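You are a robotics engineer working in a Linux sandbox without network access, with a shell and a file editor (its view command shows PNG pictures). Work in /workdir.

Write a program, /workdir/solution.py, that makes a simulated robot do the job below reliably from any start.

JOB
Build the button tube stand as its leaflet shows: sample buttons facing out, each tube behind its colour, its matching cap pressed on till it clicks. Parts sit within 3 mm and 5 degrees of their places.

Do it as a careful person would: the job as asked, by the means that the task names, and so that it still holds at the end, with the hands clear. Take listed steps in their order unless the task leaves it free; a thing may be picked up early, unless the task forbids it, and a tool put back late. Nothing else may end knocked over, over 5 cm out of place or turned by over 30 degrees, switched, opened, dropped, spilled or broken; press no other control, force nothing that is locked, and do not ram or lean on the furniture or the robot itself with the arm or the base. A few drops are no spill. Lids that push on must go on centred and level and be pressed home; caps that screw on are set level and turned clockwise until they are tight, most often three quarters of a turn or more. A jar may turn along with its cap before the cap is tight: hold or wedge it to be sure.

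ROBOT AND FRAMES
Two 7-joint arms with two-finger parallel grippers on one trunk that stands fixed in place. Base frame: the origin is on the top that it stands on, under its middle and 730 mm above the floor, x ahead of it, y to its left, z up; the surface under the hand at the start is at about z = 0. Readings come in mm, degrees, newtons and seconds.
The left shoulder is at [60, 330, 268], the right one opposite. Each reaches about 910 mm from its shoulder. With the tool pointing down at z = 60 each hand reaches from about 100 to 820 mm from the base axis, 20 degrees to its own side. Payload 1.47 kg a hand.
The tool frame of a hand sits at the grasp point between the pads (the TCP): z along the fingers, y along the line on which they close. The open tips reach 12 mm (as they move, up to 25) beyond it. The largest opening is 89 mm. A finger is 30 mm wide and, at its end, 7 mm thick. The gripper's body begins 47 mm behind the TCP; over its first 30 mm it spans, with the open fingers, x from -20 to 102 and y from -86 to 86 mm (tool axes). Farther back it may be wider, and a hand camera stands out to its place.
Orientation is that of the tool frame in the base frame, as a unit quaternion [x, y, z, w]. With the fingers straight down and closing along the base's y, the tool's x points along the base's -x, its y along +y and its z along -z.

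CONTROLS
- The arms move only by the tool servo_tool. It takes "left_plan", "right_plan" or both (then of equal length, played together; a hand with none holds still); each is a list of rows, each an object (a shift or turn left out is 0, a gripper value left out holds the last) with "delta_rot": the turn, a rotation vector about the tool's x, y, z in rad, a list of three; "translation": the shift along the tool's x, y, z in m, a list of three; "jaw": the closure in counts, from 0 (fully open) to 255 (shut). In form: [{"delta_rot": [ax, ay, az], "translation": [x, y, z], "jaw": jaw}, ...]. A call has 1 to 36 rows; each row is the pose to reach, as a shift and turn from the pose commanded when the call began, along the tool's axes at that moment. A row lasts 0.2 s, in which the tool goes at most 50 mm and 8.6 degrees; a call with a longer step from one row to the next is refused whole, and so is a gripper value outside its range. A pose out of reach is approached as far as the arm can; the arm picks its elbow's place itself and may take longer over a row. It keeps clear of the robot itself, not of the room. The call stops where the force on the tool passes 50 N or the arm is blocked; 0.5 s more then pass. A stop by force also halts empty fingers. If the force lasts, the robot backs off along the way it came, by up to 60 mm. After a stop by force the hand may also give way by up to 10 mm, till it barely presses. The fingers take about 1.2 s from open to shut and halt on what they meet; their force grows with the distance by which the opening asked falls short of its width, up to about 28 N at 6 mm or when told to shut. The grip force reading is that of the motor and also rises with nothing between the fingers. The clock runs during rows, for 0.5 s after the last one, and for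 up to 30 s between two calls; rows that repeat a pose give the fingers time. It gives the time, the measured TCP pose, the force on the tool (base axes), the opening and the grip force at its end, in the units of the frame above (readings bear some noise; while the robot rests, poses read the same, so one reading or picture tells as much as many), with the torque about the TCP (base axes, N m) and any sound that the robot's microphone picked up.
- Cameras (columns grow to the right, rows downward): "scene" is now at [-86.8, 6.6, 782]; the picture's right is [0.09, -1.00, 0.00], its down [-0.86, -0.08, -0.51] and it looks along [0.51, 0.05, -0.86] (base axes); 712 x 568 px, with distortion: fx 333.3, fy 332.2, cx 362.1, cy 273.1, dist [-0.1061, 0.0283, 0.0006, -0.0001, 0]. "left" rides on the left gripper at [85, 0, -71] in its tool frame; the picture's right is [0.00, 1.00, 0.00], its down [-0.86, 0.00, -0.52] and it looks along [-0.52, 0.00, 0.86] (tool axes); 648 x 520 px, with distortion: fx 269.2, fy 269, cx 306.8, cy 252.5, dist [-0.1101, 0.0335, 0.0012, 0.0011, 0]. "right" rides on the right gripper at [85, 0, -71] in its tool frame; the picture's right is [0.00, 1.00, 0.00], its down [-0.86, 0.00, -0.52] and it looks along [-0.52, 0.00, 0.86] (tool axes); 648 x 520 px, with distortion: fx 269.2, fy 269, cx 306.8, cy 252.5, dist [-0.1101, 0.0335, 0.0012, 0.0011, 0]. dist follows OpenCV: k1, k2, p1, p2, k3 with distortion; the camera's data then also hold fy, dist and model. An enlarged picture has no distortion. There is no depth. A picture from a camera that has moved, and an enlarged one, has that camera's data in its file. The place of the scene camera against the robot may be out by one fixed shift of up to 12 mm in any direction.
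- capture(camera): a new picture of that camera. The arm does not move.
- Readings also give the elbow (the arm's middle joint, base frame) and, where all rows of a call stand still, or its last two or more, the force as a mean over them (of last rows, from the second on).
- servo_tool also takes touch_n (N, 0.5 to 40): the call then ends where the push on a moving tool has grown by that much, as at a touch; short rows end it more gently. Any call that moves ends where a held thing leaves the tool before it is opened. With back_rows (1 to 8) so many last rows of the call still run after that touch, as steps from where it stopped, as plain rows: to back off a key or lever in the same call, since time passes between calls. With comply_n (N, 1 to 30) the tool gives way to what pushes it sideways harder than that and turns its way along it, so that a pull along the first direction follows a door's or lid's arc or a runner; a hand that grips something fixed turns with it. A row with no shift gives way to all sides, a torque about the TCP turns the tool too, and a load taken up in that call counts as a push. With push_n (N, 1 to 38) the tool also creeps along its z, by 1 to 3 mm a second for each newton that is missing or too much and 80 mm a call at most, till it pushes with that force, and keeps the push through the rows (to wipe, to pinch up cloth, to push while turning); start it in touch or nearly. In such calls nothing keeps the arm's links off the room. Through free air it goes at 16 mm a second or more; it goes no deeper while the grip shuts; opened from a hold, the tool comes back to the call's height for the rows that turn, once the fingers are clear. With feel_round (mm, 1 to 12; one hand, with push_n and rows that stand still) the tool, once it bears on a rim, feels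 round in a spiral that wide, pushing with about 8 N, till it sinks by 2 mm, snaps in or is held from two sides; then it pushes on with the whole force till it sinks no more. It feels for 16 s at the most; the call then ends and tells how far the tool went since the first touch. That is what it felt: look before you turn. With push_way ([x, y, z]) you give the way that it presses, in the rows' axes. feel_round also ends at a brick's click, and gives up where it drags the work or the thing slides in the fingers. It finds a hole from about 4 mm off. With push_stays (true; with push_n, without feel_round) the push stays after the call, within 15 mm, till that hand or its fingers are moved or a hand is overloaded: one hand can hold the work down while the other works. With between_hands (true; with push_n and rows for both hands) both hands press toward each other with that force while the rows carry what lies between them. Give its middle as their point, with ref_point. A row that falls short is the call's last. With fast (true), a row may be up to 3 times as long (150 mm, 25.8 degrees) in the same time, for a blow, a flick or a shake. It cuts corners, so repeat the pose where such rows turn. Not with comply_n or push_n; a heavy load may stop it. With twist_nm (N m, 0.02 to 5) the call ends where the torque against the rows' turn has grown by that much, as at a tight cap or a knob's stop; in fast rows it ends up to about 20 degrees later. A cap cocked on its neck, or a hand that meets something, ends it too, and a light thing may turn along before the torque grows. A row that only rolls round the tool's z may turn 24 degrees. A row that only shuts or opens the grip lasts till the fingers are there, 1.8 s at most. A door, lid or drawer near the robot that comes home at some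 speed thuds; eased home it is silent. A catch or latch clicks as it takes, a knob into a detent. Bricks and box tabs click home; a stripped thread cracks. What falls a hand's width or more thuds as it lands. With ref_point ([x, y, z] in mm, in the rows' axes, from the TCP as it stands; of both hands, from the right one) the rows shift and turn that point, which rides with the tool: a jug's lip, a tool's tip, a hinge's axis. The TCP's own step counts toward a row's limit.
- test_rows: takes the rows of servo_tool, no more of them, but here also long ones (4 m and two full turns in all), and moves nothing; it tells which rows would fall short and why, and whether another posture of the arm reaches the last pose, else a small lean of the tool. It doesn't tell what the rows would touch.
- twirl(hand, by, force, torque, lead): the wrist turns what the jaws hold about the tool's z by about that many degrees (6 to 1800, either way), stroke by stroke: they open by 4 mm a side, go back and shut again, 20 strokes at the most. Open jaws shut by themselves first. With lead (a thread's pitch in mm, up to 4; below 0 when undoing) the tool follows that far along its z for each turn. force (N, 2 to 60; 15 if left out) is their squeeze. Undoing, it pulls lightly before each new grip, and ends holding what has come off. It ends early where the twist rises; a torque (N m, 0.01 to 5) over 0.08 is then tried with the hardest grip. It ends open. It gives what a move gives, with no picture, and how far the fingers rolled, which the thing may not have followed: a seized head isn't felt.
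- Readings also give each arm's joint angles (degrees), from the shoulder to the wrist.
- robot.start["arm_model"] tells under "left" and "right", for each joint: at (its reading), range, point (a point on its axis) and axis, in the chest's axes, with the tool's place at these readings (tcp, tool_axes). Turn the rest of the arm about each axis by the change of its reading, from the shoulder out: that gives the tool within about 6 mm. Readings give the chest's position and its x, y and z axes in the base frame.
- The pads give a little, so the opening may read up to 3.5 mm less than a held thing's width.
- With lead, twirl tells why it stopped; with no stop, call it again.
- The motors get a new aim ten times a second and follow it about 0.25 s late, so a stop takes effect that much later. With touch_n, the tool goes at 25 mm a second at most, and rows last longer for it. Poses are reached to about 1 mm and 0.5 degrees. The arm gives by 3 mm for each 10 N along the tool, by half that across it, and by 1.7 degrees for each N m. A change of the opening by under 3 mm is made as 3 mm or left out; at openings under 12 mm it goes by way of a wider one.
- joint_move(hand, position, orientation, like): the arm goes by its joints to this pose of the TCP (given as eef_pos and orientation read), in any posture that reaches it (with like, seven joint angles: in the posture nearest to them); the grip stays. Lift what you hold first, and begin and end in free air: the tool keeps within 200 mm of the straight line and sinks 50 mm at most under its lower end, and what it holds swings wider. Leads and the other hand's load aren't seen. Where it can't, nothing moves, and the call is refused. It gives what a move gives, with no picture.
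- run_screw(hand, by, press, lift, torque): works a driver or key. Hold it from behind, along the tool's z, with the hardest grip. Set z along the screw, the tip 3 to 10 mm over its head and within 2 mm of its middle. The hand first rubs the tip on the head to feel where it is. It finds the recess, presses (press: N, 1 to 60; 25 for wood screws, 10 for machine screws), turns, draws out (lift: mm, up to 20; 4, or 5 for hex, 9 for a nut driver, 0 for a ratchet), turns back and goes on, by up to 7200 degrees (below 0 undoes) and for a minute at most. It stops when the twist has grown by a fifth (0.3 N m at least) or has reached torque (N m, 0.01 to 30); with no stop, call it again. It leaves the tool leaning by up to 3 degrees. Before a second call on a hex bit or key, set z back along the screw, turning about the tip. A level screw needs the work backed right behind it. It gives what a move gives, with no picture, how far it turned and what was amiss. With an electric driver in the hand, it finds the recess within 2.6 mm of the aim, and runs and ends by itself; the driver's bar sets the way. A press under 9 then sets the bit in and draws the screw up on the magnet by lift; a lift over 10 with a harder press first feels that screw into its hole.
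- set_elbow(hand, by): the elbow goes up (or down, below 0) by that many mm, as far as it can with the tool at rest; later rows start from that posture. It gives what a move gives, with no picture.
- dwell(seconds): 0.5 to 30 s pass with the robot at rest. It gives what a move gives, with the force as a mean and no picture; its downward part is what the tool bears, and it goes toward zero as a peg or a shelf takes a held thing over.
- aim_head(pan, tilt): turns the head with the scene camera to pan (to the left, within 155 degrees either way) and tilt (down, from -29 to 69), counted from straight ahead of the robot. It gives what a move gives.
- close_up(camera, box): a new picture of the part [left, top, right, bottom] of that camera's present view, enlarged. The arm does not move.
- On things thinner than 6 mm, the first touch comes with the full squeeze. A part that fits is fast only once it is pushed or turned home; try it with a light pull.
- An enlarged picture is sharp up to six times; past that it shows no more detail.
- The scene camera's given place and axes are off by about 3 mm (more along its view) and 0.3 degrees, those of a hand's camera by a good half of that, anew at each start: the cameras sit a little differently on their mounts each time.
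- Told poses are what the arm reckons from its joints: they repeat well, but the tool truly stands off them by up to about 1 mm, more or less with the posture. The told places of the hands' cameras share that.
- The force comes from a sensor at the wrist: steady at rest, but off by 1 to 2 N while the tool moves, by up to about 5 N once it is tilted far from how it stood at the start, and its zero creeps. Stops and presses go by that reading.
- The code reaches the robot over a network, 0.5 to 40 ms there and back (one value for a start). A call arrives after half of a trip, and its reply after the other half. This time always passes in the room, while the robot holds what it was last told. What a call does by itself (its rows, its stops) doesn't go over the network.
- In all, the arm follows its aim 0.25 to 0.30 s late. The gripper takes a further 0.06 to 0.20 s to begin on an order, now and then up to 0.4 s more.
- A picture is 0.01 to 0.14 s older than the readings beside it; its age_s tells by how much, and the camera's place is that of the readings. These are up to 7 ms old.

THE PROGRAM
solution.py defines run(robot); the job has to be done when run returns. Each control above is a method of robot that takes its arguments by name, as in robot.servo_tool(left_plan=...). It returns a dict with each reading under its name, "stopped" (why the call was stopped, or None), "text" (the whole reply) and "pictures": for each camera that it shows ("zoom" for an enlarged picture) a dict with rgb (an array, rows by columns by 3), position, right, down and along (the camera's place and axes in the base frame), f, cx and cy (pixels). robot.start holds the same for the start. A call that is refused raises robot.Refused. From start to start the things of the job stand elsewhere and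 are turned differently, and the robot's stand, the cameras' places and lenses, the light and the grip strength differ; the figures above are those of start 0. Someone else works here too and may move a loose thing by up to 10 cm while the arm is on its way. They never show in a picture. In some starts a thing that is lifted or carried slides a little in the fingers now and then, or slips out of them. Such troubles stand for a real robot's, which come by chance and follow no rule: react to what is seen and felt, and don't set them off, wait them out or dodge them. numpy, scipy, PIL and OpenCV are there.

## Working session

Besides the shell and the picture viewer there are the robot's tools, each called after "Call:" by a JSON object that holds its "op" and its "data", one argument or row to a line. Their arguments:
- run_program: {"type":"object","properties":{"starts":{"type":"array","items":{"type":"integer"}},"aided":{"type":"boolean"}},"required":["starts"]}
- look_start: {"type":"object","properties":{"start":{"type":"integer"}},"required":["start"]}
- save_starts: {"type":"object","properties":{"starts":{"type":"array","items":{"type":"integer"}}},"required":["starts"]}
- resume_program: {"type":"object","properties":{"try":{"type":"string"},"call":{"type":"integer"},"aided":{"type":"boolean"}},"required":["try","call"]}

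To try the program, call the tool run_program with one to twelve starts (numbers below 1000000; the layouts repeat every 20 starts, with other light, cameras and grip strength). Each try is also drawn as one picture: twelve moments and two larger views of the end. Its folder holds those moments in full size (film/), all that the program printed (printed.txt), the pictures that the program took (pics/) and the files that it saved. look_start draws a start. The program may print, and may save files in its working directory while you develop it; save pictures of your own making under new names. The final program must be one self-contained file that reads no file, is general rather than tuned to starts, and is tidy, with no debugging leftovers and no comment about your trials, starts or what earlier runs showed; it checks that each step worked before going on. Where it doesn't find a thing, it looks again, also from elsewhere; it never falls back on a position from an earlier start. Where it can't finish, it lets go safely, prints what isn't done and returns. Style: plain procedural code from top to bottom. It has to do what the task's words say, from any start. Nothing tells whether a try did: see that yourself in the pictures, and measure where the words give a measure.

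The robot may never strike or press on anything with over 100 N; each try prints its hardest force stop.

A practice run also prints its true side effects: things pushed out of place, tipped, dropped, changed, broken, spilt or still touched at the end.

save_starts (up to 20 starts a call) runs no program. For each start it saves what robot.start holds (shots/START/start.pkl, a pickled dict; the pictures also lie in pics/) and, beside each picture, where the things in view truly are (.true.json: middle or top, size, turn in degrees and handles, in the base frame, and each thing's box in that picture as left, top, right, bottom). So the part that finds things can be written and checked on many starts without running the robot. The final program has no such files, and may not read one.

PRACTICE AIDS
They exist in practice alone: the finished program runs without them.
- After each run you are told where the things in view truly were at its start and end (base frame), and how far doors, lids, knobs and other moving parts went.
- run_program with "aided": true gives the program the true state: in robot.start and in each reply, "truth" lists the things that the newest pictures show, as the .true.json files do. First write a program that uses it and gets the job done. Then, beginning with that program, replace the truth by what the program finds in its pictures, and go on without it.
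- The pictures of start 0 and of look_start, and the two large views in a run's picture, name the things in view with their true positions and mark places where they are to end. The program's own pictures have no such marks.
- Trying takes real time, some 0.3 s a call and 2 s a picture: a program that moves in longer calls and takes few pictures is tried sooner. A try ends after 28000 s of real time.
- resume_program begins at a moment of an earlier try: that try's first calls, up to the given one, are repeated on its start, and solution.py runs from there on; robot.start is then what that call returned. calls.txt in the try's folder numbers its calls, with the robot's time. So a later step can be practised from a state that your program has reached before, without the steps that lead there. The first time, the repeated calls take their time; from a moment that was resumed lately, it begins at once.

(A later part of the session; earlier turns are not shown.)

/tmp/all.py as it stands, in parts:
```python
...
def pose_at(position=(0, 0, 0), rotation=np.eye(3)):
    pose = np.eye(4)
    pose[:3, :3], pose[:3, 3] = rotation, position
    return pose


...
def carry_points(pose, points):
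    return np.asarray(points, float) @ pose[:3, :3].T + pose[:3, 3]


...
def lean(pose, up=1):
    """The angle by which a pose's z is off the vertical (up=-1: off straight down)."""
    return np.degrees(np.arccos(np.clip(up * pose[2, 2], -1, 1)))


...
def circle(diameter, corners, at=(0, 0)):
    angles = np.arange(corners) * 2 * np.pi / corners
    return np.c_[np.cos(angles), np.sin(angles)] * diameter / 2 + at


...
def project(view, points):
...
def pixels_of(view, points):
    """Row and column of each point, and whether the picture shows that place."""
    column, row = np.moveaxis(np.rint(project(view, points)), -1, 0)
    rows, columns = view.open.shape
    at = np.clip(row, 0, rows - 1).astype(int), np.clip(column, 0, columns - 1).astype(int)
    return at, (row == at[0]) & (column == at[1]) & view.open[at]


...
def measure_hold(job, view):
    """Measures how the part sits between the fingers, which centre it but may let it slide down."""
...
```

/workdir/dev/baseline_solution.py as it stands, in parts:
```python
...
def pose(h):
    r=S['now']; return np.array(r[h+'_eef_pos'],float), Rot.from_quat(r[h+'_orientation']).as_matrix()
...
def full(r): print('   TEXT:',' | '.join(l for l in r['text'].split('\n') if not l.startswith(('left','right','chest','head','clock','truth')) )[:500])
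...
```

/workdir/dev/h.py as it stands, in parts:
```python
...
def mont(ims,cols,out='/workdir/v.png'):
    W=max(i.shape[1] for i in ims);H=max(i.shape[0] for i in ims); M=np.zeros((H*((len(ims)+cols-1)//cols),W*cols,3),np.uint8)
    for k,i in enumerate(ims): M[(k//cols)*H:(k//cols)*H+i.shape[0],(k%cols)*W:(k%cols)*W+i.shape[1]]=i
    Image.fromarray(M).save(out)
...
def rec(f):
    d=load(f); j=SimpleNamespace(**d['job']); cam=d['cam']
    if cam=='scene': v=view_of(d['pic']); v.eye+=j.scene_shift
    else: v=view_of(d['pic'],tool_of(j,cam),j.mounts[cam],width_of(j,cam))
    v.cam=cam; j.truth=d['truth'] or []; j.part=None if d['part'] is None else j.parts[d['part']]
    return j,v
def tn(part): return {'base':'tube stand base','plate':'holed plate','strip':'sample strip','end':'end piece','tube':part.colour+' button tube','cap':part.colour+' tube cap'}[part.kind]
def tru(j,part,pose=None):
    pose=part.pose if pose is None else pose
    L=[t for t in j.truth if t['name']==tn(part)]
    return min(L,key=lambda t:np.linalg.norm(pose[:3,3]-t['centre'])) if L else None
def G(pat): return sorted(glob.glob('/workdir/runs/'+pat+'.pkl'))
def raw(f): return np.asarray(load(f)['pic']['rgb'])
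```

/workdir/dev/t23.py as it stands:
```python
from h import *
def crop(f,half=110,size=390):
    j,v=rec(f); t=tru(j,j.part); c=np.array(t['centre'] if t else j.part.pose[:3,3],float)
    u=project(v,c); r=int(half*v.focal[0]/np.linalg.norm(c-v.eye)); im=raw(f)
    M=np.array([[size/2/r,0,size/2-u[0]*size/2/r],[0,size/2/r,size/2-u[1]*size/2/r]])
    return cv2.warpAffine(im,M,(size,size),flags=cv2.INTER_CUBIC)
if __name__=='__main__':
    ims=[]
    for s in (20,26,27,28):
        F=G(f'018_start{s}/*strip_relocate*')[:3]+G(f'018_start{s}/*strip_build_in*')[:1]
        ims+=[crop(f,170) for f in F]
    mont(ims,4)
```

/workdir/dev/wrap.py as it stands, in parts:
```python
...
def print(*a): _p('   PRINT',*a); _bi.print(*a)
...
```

View /workdir/v.png

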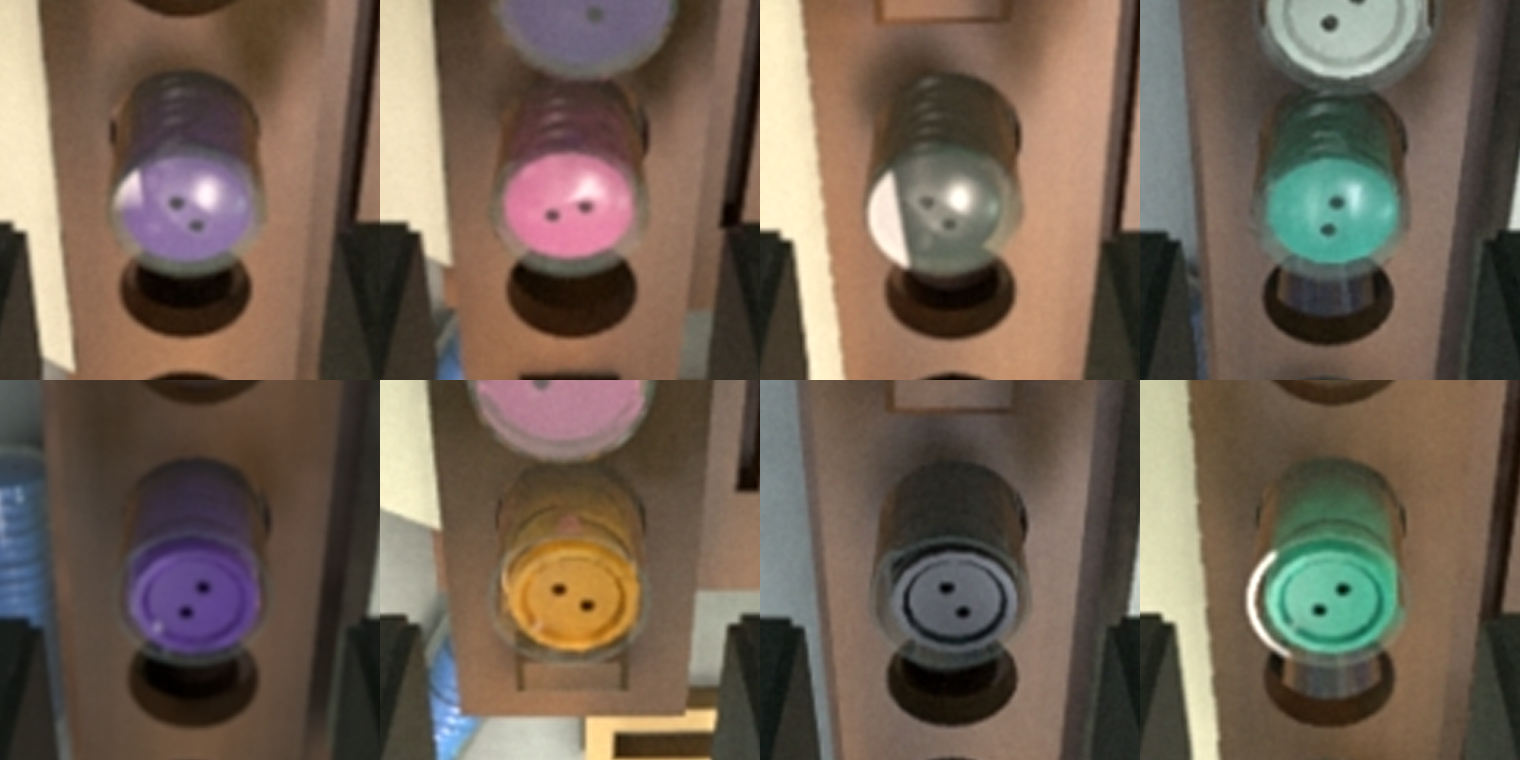

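```bash
cd /workdir/dev && cat > t32.py <<'E'
from t23 import *
ims=[]
for f in G('018_start*/*tube_pick*')+G('018_start*/*tube_hand_over*'):
    j,v=rec(f); t=tru(j,j.part)
    if t is None or not 60<t['tilt']<120: continue
    print(len(ims),f[14:],t['centre'],t['tilt'],j.part.pose[:3,3],j.part.pose[:3,2])
    ims.append(crop(f,62,310))
mont(ims[:25],5)
E
python t32.py
```

```text
0 018_start20/054_blue_tube_pick_left.pkl [308.0, 216.0, 23.0] 90 [307.17 214.28  18.91] [ 0.47  0.88 -0.02]
1 018_start20/061_blue_tube_pick_left.pkl [310.0, 217.0, 23.0] 90 [309.63 217.02  20.09] [-0.48 -0.88  0.01]
2 018_start20/071_purple_tube_pick_left.pkl [393.0, 118.0, 29.0] 81 [395.44 117.55  31.02] [-0.91  0.4  -0.1 ]
3 018_start20/076_purple_tube_pick_left.pkl [393.0, 118.0, 29.0] 81 [392.69 117.36  32.97] [-0.85  0.45 -0.28]
4 018_start20/082_pink_tube_pick_left.pkl [362.0, 195.0, 23.0] 90 [299.8  226.18  54.  ] [-0.  0.  1.]
5 018_start20/087_pink_tube_pick_left.pkl [362.0, 195.0, 23.0] 90 [363.25 193.8   21.46] [-0.57  0.82 -0.01]
6 018_start20/095_pink_tube_pick_left.pkl [415.0, 33.0, 23.0] 90 [415.33  32.81  20.46] [0.92 0.38 0.01]
7 018_start20/114_black_tube_pick_left.pkl [370.0, 226.0, 23.0] 90 [375.25 222.12  17.35] [-0.94 -0.35 -0.02]
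8 018_start20/119_black_tube_pick_left.pkl [370.0, 226.0, 23.0] 90 [371.56 227.81  23.  ] [-0.93 -0.37 -0.  ]
9 018_start20/130_white_tube_pick_right.pkl [240.0, 286.0, 23.0] 90 [240.86 286.12  23.  ] [-0.99 -0.15  0.  ]
10 018_start26/101_black_tube_pick_left.pkl [400.0, -91.0, 36.0] 72 [399.75 -88.85  35.79] [-0.88 -0.38  0.3 ]
11 018_start26/134_teal_tube_pick_left.pkl [479.0, 193.0, 23.0] 90 [483.33 195.98  23.  ] [-0.92 -0.4   0.  ]
12 018_start27/037_blue_tube_pick_right.pkl [365.0, -124.0, 23.0] 90 [ 366.5 -124.2   23. ] [ 0.17 -0.99 -0.  ]
13 018_start27/042_blue_tube_pick_right.pkl [365.0, -124.0, 23.0] 90 [ 366.56 -126.22   23.  ] [-0.17  0.98 -0.  ]
14 018_start27/065_pink_tube_pick_right.pkl [270.0, 48.0, 23.0] 90 [267.92  48.32  23.  ] [ 1.  0. -0.]
15 018_start27/070_pink_tube_pick_right.pkl [270.0, 48.0, 23.0] 90 [268.74  48.27  23.  ] [1.   0.01 0.  ]
16 018_start27/114_teal_tube_pick_left.pkl [461.0, 218.0, 23.0] 90 [464.38 218.13  24.12] [-0.98 -0.2   0.01]
17 018_start28/035_blue_tube_pick_left.pkl [374.0, 198.0, 23.0] 90 [375.23 197.37  23.  ] [-0.94  0.33  0.  ]
18 018_start28/065_orange_tube_pick_left.pkl [347.0, 161.0, 23.0] 90 [347.1  160.77  23.  ] [ 1. -0. -0.]
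19 018_start28/070_orange_tube_pick_left.pkl [347.0, 161.0, 23.0] 90 [346.12 160.61  23.  ] [ 1. -0.  0.]
20 018_start28/080_black_tube_pick_right.pkl [410.0, 21.0, 23.0] 90 [409.32  21.81  23.  ] [ 0.81 -0.59 -0.  ]
21 018_start28/117_teal_tube_pick_left.pkl [410.0, 83.0, 23.0] 90 [410.97  77.92  23.  ] [-0.26  0.97  0.  ]
22 018_start28/122_teal_tube_pick_left.pkl [410.0, 83.0, 23.0] 90 [410.04  81.41  23.  ] [-0.25  0.97  0.  ]
```

View /workdir/v.png

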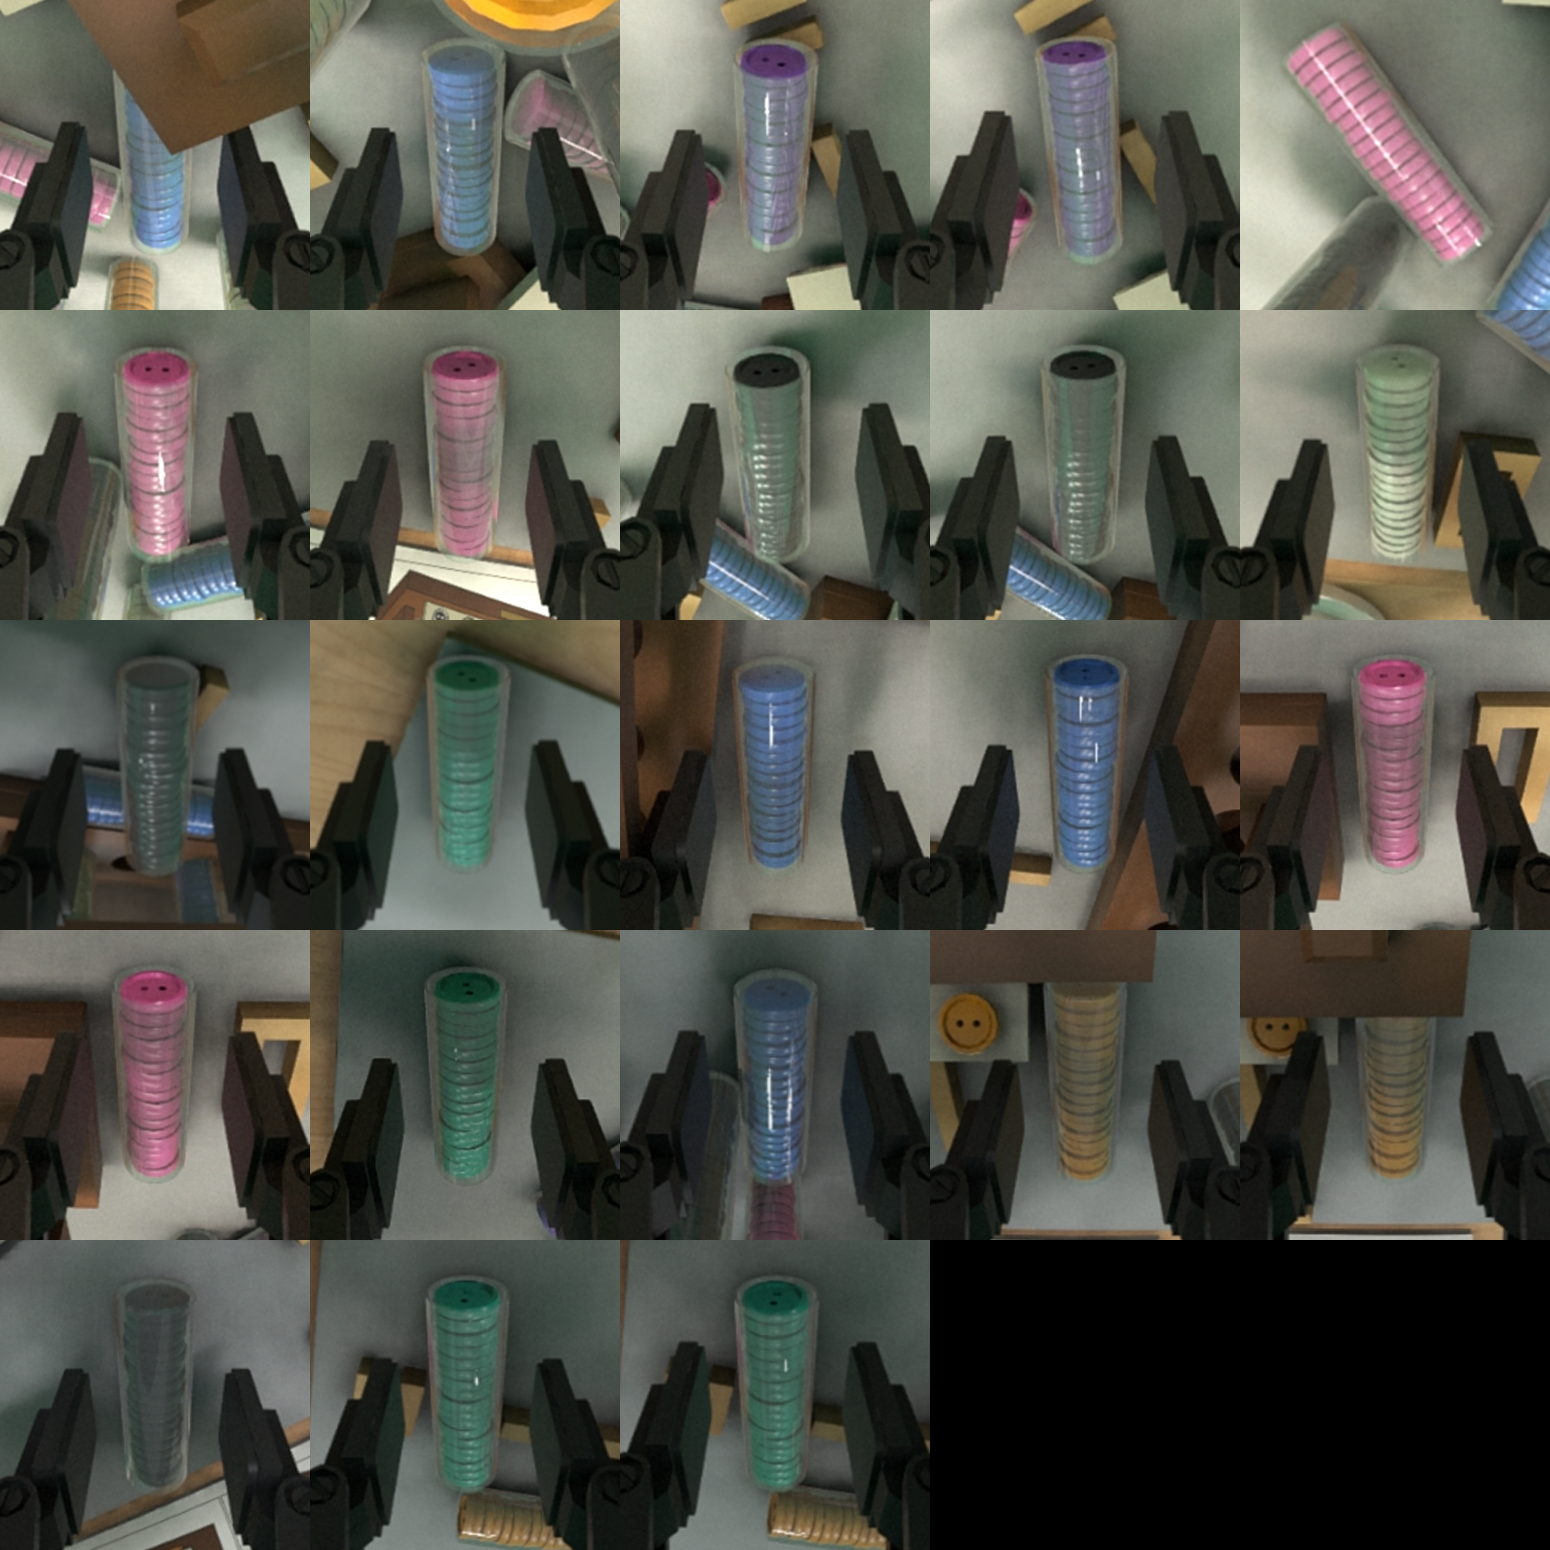

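```bash
cd /workdir && python dev/lg.py runs/017_start* | cut -c1-700; cd dev; cat > t33.py <<'E'
from t23 import *
ims=[]
for f in G('017_start*/*end_piece_relocate*')+G('017_start*/*plate_relocate*'):
    j,v=rec(f)
    L=[t for t in j.truth if t['name']==tn(j.part)]
    print(f[14:],[(t['centre'],t['tilt'],t['yaw']) for t in L]) if 'scene' in f else 0
E
python t33.py
```

```text
#### runs/017_start19
end piece: DROP x S0.51@[213,187,43] e[1,0,-2] t0.2/0 RIM x S0.59@[446,-22,63] e[197,-174,7] t37.2/0 notrack:piece PICKFAIL S0.46@[497,-130,71] e[277,115,26] t102.0/0 notrack:piece PICKFAIL S0.55@[508,-133,71] e[288,112,26] t14.7/0 <<108 rstopped in row 3 (right hand): the force on the tool passed >> PICKFAIL S0.54@[529,-151,38] e[309,94,-7] t61.8/0 PICKFAIL S0.48@[494,-83,44] e[274,162,-1] t20.7/0
#### runs/017_start23
end piece: DROP x S0.54@[220,211,21] e[0,-1,-2] t104.8/104 HO:True OK
end piece: DROP x S0.53@[215,-190,44] e[1,-1,0] t0.0/0 OK
holed plate: DROP x S0.71@[324,6,26] e[1,0,0] t0.0/0 PICKFAIL S0.71@[324,6,26] e[1,0,0] t0.0/0 PICKFAIL S0.71@[324,6,26] e[1,0,0] t0.0/0 PICKFAIL S0.72@[324,6,26] e[1,0,0] t0.0/0 PICKFAIL S0.71@[324,6,26] e[1,0,0] t0.0/0 PICKFAIL S0.70@[324,6,26] e[1,0,0] t0.0/0
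#### runs/017_start25
end piece: DROP x S0.59@[329,-144,35] e[0,-1,0] t90.0/90 PICKFAIL S0.54@[329,-144,35] e[0,-1,0] t90.0/90 PICKFAIL S0.58@[520,-16,30] e[191,127,-5] t97.6/90 PICKFAIL S0.60@[329,-144,35] e[0,-1,0] t90.0/90 PICKFAIL S0.55@[329,-144,35] e[0,-1,0] t90.0/90 PICKFAIL S0.57@[515,-9,36] e[186,134,1] t111.2/90
#### runs/017_start30
end piece: DROP x S0.33@[272,108,45] e[3,23,13] t8.2/58 S0.48@[520,-70,88] e[251,-155,56] t89.9/58 notrack:piece PICKFAIL S0.53@[545,-211,61] e[275,134,16] t7.9/0 notrack:piece PICKFAIL S0.54@[546,-224,74] e[276,121,29] t6.9/0 notrack:piece PICKFAIL S0.54@[573,-135,40] e[303,210,-5] t3.0/0 PICKFAIL S0.50@[546,-157,65] e[276,188,20] t93.9/0 notrack:piece PICKFAIL S0.48@[574,-136,44] e[304,209,0] t0.0/0
017_start19/012_end_piece_relocate_scene.pkl [([212.0, 187.0, 45.0], 0, -91.0), ([220.0, -245.0, 45.0], 0, -90.0)]
017_start19/019_end_piece_relocate_scene.pkl [([249.0, 152.0, 56.0], 0, -90.0), ([220.0, -245.0, 45.0], 0, -90.0)]
017_start19/024_end_piece_relocate_scene.pkl [([249.0, 152.0, 56.0], 0, -90.0), ([220.0, -245.0, 45.0], 0, -90.0)]
017_start19/029_end_piece_relocate_scene.pkl [([249.0, 152.0, 56.0], 0, -90.0), ([220.0, -245.0, 45.0], 0, -90.0)]
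017_start19/033_end_piece_relocate_scene.pkl [([249.0, 152.0, 56.0], 0, -90.0), ([220.0, -245.0, 45.0], 0, -90.0)]
017_start19/037_end_piece_relocate_scene.pkl [([249.0, 152.0, 56.0], 0, -90.0), ([220.0, -245.0, 45.0], 0, -90.0)]
017_start23/012_end_piece_relocate_scene.pkl [([220.0, 212.0, 23.0], 104, 90.0), ([220.0, -245.0, 45.0], 0, -90.0)]
017_start23/023_end_piece_relocate_scene.pkl [([252.0, 153.0, 56.0], 0, 90.0), ([214.0, -189.0, 45.0], 0, -90.0)]
017_start25/012_end_piece_relocate_scene.pkl [([270.0, 295.0, 45.0], 0, -90.0), ([329.0, -143.0, 35.0], 90, -89.0)]
017_start25/017_end_piece_relocate_scene.pkl [([270.0, 295.0, 45.0], 0, -90.0), ([329.0, -143.0, 35.0], 90, -89.0)]
017_start25/022_end_piece_relocate_scene.pkl [([270.0, 295.0, 45.0], 0, -90.0), ([329.0, -143.0, 35.0], 90, -89.0)]
017_start25/026_end_piece_relocate_scene.pkl [([270.0, 295.0, 45.0], 0, -90.0), ([329.0, -143.0, 35.0], 90, -89.0)]
017_start25/031_end_piece_relocate_scene.pkl [([270.0, 295.0, 45.0], 0, -90.0), ([329.0, -143.0, 35.0], 90, -89.0)]
017_start25/036_end_piece_relocate_scene.pkl [([270.0, 295.0, 45.0], 0, -90.0), ([329.0, -143.0, 35.0], 90, -89.0)]
017_start30/012_end_piece_relocate_scene.pkl [([269.0, 85.0, 32.0], 58, -90.0), ([270.0, -345.0, 45.0], 0, -90.0)]
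017_start30/017_end_piece_relocate_scene.pkl [([269.0, 85.0, 32.0], 58, -90.0), ([270.0, -345.0, 45.0], 0, -90.0)]
017_start30/022_end_piece_relocate_scene.pkl [([269.0, 85.0, 32.0], 58, -90.0), ([270.0, -345.0, 45.0], 0, -90.0)]
017_start30/027_end_piece_relocate_scene.pkl [([269.0, 85.0, 32.0], 58, -90.0), ([270.0, -345.0, 45.0], 0, -90.0)]
017_start30/032_end_piece_relocate_scene.pkl [([269.0, 85.0, 32.0], 58, -90.0), ([270.0, -345.0, 45.0], 0, -90.0)]
017_start30/036_end_piece_relocate_scene.pkl [([269.0, 85.0, 32.0], 58, -90.0), ([270.0, -345.0, 45.0], 0, -90.0)]
017_start30/041_end_piece_relocate_scene.pkl [([269.0, 85.0, 32.0], 58, -90.0), ([270.0, -345.0, 45.0], 0, -90.0)]
017_start23/031_holed_plate_relocate_scene.pkl [([323.0, 6.0, 26.0], 0, -92.0)]
017_start23/036_holed_plate_relocate_scene.pkl [([323.0, 6.0, 26.0], 0, -92.0)]
017_start23/041_holed_plate_relocate_scene.pkl [([323.0, 6.0, 26.0], 0, -92.0)]
017_start23/046_holed_plate_relocate_scene.pkl [([323.0, 6.0, 26.0], 0, -92.0)]
017_start23/051_holed_plate_relocate_scene.pkl [([323.0, 6.0, 26.0], 0, -92.0)]
017_start23/056_holed_plate_relocate_scene.pkl [([323.0, 6.0, 26.0], 0, -92.0)]
```

```bash
cd /workdir/dev; cat > t34.py <<'E'
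from t23 import *
F=G('017_start19/01[01]*relocate*')+G('017_start19/01[78]*relocate*')+G('017_start25/01[01]*relocate*')+G('017_start30/01[01]*relocate*')+G('017_start23/01[01]*relocate*')
ims=[cv2.resize(raw(f),None,fx=.8,fy=.8,interpolation=cv2.INTER_AREA) for f in F]
print([f[14:] for f in F])
mont(ims[:9],3)
E
python t34.py
```

```text
['017_start19/010_end_piece_relocate_right.pkl', '017_start19/011_end_piece_relocate_right.pkl', '017_start19/017_end_piece_relocate_right.pkl', '017_start19/018_end_piece_relocate_right.pkl', '017_start25/010_end_piece_relocate_right.pkl', '017_start25/011_end_piece_relocate_left.pkl', '017_start30/010_end_piece_relocate_right.pkl', '017_start30/011_end_piece_relocate_left.pkl', '017_start23/010_end_piece_relocate_left.pkl', '017_start23/011_end_piece_relocate_right.pkl']
```

View /workdir/v.png

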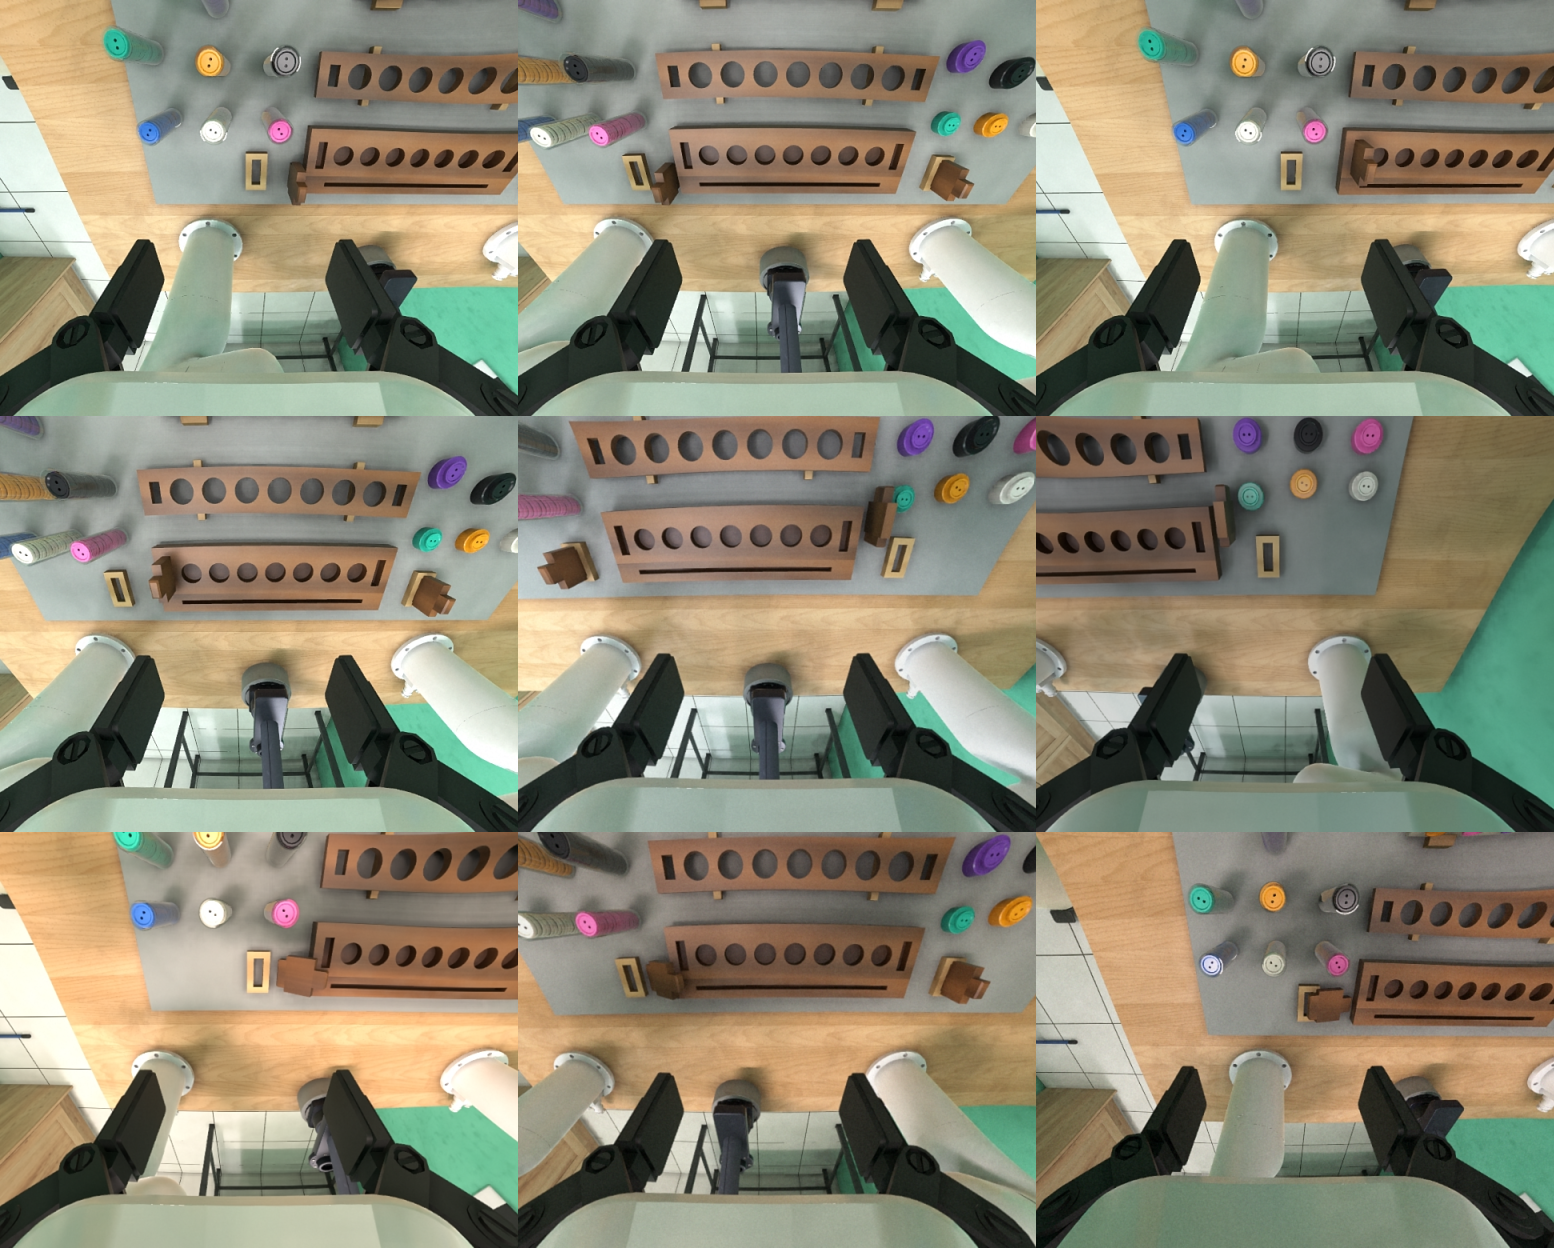

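```bash
cd /workdir/dev; cat > t35.py <<'E'
from t23 import *
def groove(pose,view):
    rings=np.array([np.c_[circle(d,24),np.full(24,44)] for d in (13,16.9,20.5)])
    best=-9
    for x,y,z in product((-1,-.5,0,.5,1),(-1,-.5,0,.5,1),(-1,0,1)):
        at,seen=pixels_of(view,carry_points(pose,rings+(x,y,z)))
        a,b,c=np.log(view.rgb[at].sum(-1)+10)
        best=max(best,np.percentile(np.minimum(a,c)-b,40))
    return best
for f in G('018_start*/*tube_set_in*')+G('018_start*/*tube_hand_over*'):
    j,v=rec(f); t=tru(j,j.part)
    if j.hold is None or j.hold.hand!=v.cam or j.hold.pose[2,2]>-.9: continue
    measure_hold(j,v)
    print(f[14:].ljust(56),t and t['tilt'],f'{groove(j.part.pose,v):.3f}',j.hold.pose[:3,3])
E
python t35.py
```

```text
018_start20/080_purple_tube_set_in_right.pkl             179 -0.019 [-0.12 -0.   45.73]
018_start20/099_pink_tube_set_in_right.pkl               180 -0.025 [ 0.16 -0.   45.46]
018_start20/107_orange_tube_set_in_left.pkl              0 0.015 [-0.33 -0.01 46.09]
018_start20/123_black_tube_set_in_right.pkl              179 -0.036 [-0.03  0.   45.52]
018_start20/145_teal_tube_set_in_left.pkl                0 0.063 [-0.24 -0.   45.59]
018_start26/071_purple_tube_set_in_left.pkl              0 0.022 [ 0.65 -0.01 46.53]
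018_start26/094_orange_tube_set_in_left.pkl              0 -0.005 [-0.2   0.   45.98]
018_start26/105_black_tube_set_in_right.pkl              1 0.089 [-0.75  0.   46.06]
018_start26/113_white_tube_set_in_right.pkl              1 -0.076 [ 0.28  0.01 45.95]
018_start26/138_teal_tube_set_in_right.pkl               180 -0.050 [-1.04  0.01 46.25]
018_start27/094_black_tube_set_in_right.pkl              1 0.173 [-0.03  0.01 45.59]
018_start27/118_teal_tube_set_in_right.pkl               180 -0.046 [-0.02 -0.   45.72]
018_start28/039_blue_tube_set_in_right.pkl               0 -0.021 [ 0.61 -0.01 45.77]
018_start28/047_purple_tube_set_in_right.pkl             5 0.031 [ 0.43 -0.   46.21]
018_start28/058_pink_tube_set_in_left.pkl                180 -0.020 [-0.28  0.   46.1 ]
018_start28/084_black_tube_set_in_left.pkl               0 0.196 [-0.58 -0.01 45.68]
018_start28/092_white_tube_set_in_left.pkl               1 -0.024 [ 0.51 -0.02 46.01]
018_start28/126_teal_tube_set_in_right.pkl               180 -0.037 [-0.62 -0.   45.92]
```

```bash
cd /workdir/dev; cat > t36.py <<'E'
from t23 import *
ims=[]
for f in G('018_start*/*tube_set_in*'):
    j,v=rec(f); t=tru(j,j.part)
    if j.hold is None or j.hold.hand!=v.cam or j.hold.pose[2,2]>-.9: continue
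    measure_hold(j,v)
    g=np.linspace(-16,16,256); X,Y=np.meshgrid(g,g); P=carry_points(pose_at(carry_points(j.part.pose,(0,0,44)),v.tool[:3,:3]),np.c_[-Y.ravel(),X.ravel(),0*X.ravel()])
    u=project(v,P).reshape(256,256,2).astype(np.float32); im=cv2.remap(raw(f),u,None,cv2.INTER_CUBIC)
    cv2.putText(im,str(t['tilt']),(3,18),0,.6,(255,255,255),2); ims.append(im)
mont(ims,6)
E
python t36.py
```

```text
(no output)
```

View /workdir/v.png

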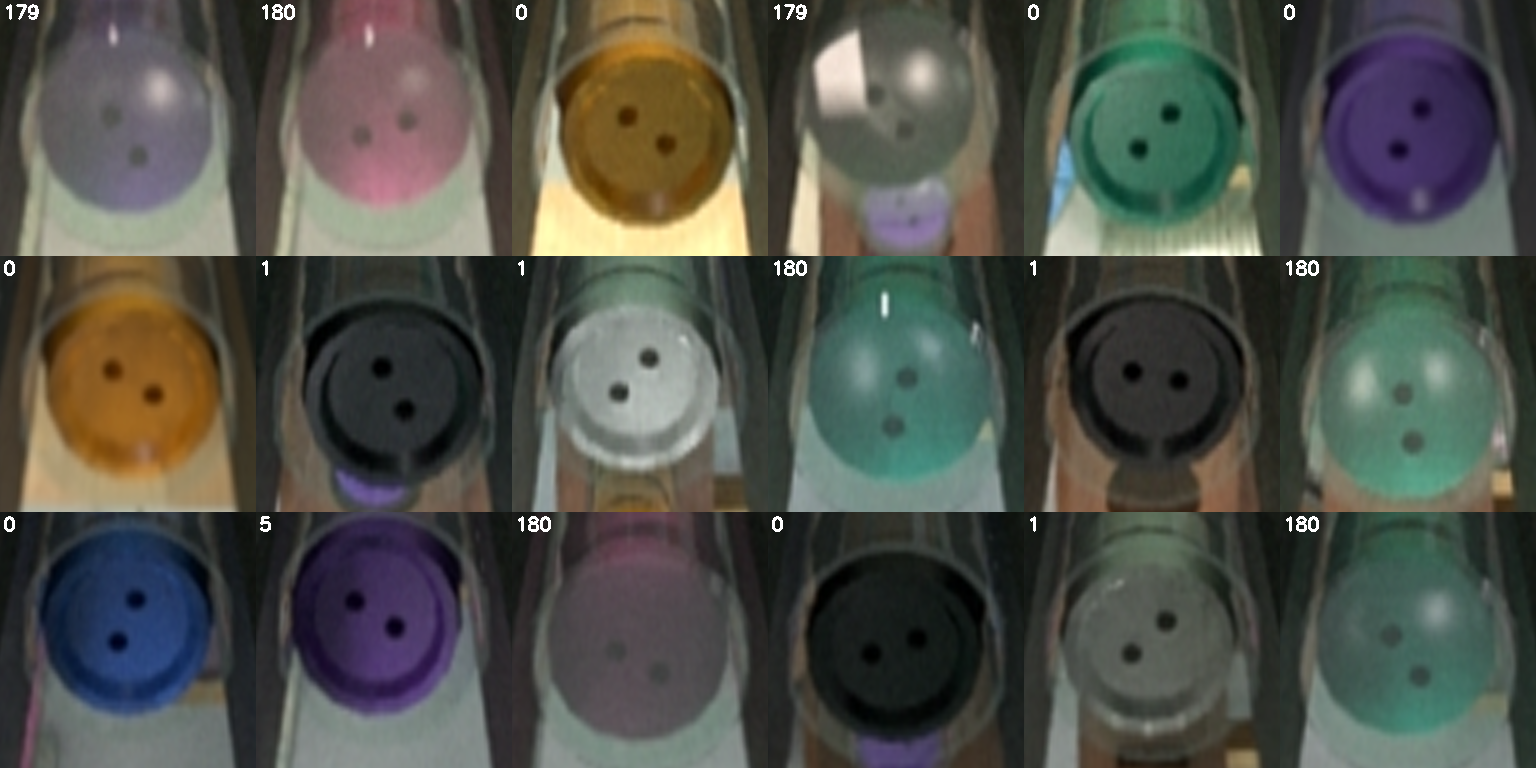

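```bash
cd /workdir/dev; cat > t35.py <<'E'
from t23 import *
def groove(pose,view):
    spots=[(x,y,43) for x,y in product(np.arange(-6,6.1,.5),repeat=2) if np.hypot(x,y)<6.1]
    at,seen=pixels_of(view,carry_points(pose,spots))
    b=view.rgb[at].mean(-1)
    return b.min()/np.median(b)
R=[]
for f in G('018_start*/*tube_set_in*')+G('018_start*/*tube_hand_over*'):
    j,v=rec(f); t=tru(j,j.part)
    if j.hold is None or j.hold.hand!=v.cam or j.hold.pose[2,2]>-.9: continue
    a=groove(j.part.pose,v)
    measure_hold(j,v)
    print(f[14:].ljust(56),t and t['tilt'],f'{a:.2f} {groove(j.part.pose,v):.2f}',j.hold.pose[:3,3])
print('taker hover')
for f in G('018_start*/*tube_hand_over*'):
    j,v=rec(f); t=tru(j,j.part)
    if j.hold is None or j.hold.hand==v.cam: continue
    print(f[14:].ljust(56),t and t['tilt'],f'{lean(j.part.pose):.0f} {groove(j.part.pose,v):.2f}')
E
python t35.py
```

```text
018_start20/080_purple_tube_set_in_right.pkl             179 0.79 0.79 [-0.12 -0.   45.73]
018_start20/099_pink_tube_set_in_right.pkl               180 0.78 0.78 [ 0.16 -0.   45.46]
018_start20/107_orange_tube_set_in_left.pkl              0 0.48 0.48 [-0.33 -0.01 46.09]
018_start20/123_black_tube_set_in_right.pkl              179 0.78 0.78 [-0.03  0.   45.52]
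018_start20/145_teal_tube_set_in_left.pkl                0 0.29 0.29 [-0.24 -0.   45.59]
018_start26/071_purple_tube_set_in_left.pkl              0 0.40 0.40 [ 0.65 -0.01 46.53]
018_start26/094_orange_tube_set_in_left.pkl              0 0.47 0.47 [-0.2   0.   45.98]
018_start26/105_black_tube_set_in_right.pkl              1 0.06 0.06 [-0.75  0.   46.06]
018_start26/113_white_tube_set_in_right.pkl              1 0.37 0.38 [ 0.28  0.01 45.95]
018_start26/138_teal_tube_set_in_right.pkl               180 0.70 0.70 [-1.04  0.01 46.25]
018_start27/094_black_tube_set_in_right.pkl              1 0.06 0.06 [-0.03  0.01 45.59]
018_start27/118_teal_tube_set_in_right.pkl               180 0.72 0.72 [-0.02 -0.   45.72]
018_start28/039_blue_tube_set_in_right.pkl               0 0.26 0.26 [ 0.61 -0.01 45.77]
018_start28/047_purple_tube_set_in_right.pkl             5 0.17 0.17 [ 0.43 -0.   46.21]
018_start28/058_pink_tube_set_in_left.pkl                180 0.85 0.85 [-0.28  0.   46.1 ]
018_start28/084_black_tube_set_in_left.pkl               0 0.07 0.07 [-0.58 -0.01 45.68]
018_start28/092_white_tube_set_in_left.pkl               1 0.34 0.34 [ 0.51 -0.02 46.01]
018_start28/126_teal_tube_set_in_right.pkl               180 0.76 0.75 [-0.62 -0.   45.92]
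taker hover
018_start20/056_blue_tube_hand_over_right.pkl            121 45 0.73
018_start20/078_purple_tube_hand_over_right.pkl          140 45 0.75
018_start20/079_purple_tube_hand_over_left.pkl           137 45 0.74
018_start20/089_pink_tube_hand_over_right.pkl            135 45 0.66
018_start20/090_pink_tube_hand_over_left.pkl             135 45 0.79
018_start20/097_pink_tube_hand_over_right.pkl            134 45 0.64
018_start20/098_pink_tube_hand_over_left.pkl             134 45 0.65
018_start20/121_black_tube_hand_over_right.pkl           135 45 0.92
018_start20/122_black_tube_hand_over_left.pkl            135 45 0.58
018_start26/103_black_tube_hand_over_right.pkl           46 45 0.10
018_start26/104_black_tube_hand_over_left.pkl            46 45 0.26
018_start26/136_teal_tube_hand_over_right.pkl            135 45 0.72
018_start26/137_teal_tube_hand_over_left.pkl             135 45 0.37
018_start27/116_teal_tube_hand_over_right.pkl            134 45 0.71
018_start27/117_teal_tube_hand_over_left.pkl             135 45 0.61
018_start28/037_blue_tube_hand_over_right.pkl            45 45 0.25
018_start28/038_blue_tube_hand_over_left.pkl             45 45 0.68
018_start28/056_pink_tube_hand_over_left.pkl             135 45 0.68
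018_start28/057_pink_tube_hand_over_right.pkl            135 45 0.66
018_start28/082_black_tube_hand_over_left.pkl            45 45 0.16
018_start28/083_black_tube_hand_over_right.pkl           45 45 0.56
018_start28/124_teal_tube_hand_over_right.pkl            135 45 0.73
018_start28/125_teal_tube_hand_over_left.pkl             135 45 0.63
```

```bash
cd /workdir/dev; cat > t37.py <<'E'
from t23 import *
fs=G('018_start28/*teal_tube_relocate*')[:3]+G('018_start27/*teal_tube_relocate*')[:2]
ims=[]
for f in fs:
    j,v=rec(f)
    if v.cam=='scene': continue
    print(f,v.eye,j.plate.home[:3,3],j.strip.home[:3,3],j.ends[0].home[:3,3])
    X,Y=np.meshgrid(np.arange(130,-170,-.5),np.arange(300,-100,-.5),indexing='ij')
    o=j.plate.home[:3,3]; P=np.c_[X.ravel()+o[0],Y.ravel()+o[1],np.full(X.size,21.)]
    im=cv2.remap(raw(f),project(v,P).reshape(*X.shape,2).astype(np.float32),None,cv2.INTER_CUBIC)
    for k in range(0,800,40): im[:,k]=im[:,k]//2+(0,60,0)
    for k in range(20,600,40): im[k]=im[k]//2+(0,60,0)
    ims.append(im)
mont(ims[:2],2)
E
python t37.py
```

```text
/workdir/runs/018_start28/114_teal_tube_relocate_left.pkl [403.78 168.98 333.27] [355.02   0.06  26.  ] [440.15   0.58  31.  ] [220.13 245.23  44.5 ]
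/workdir/runs/018_start28/115_teal_tube_relocate_left.pkl [404.79 -52.11 333.75] [355.02   0.06  26.  ] [440.15   0.58  31.  ] [220.13 245.23  44.5 ]
/workdir/runs/018_start27/111_teal_tube_relocate_left.pkl [480.54 245.62 332.02] [ 405.52 -149.79   26.  ] [ 490.22 -149.84   31.  ] [270.39  95.78  44.5 ]
/workdir/runs/018_start27/112_teal_tube_relocate_left.pkl [479.98  24.14 332.43] [ 405.52 -149.79   26.  ] [ 490.22 -149.84   31.  ] [270.39  95.78  44.5 ]
```

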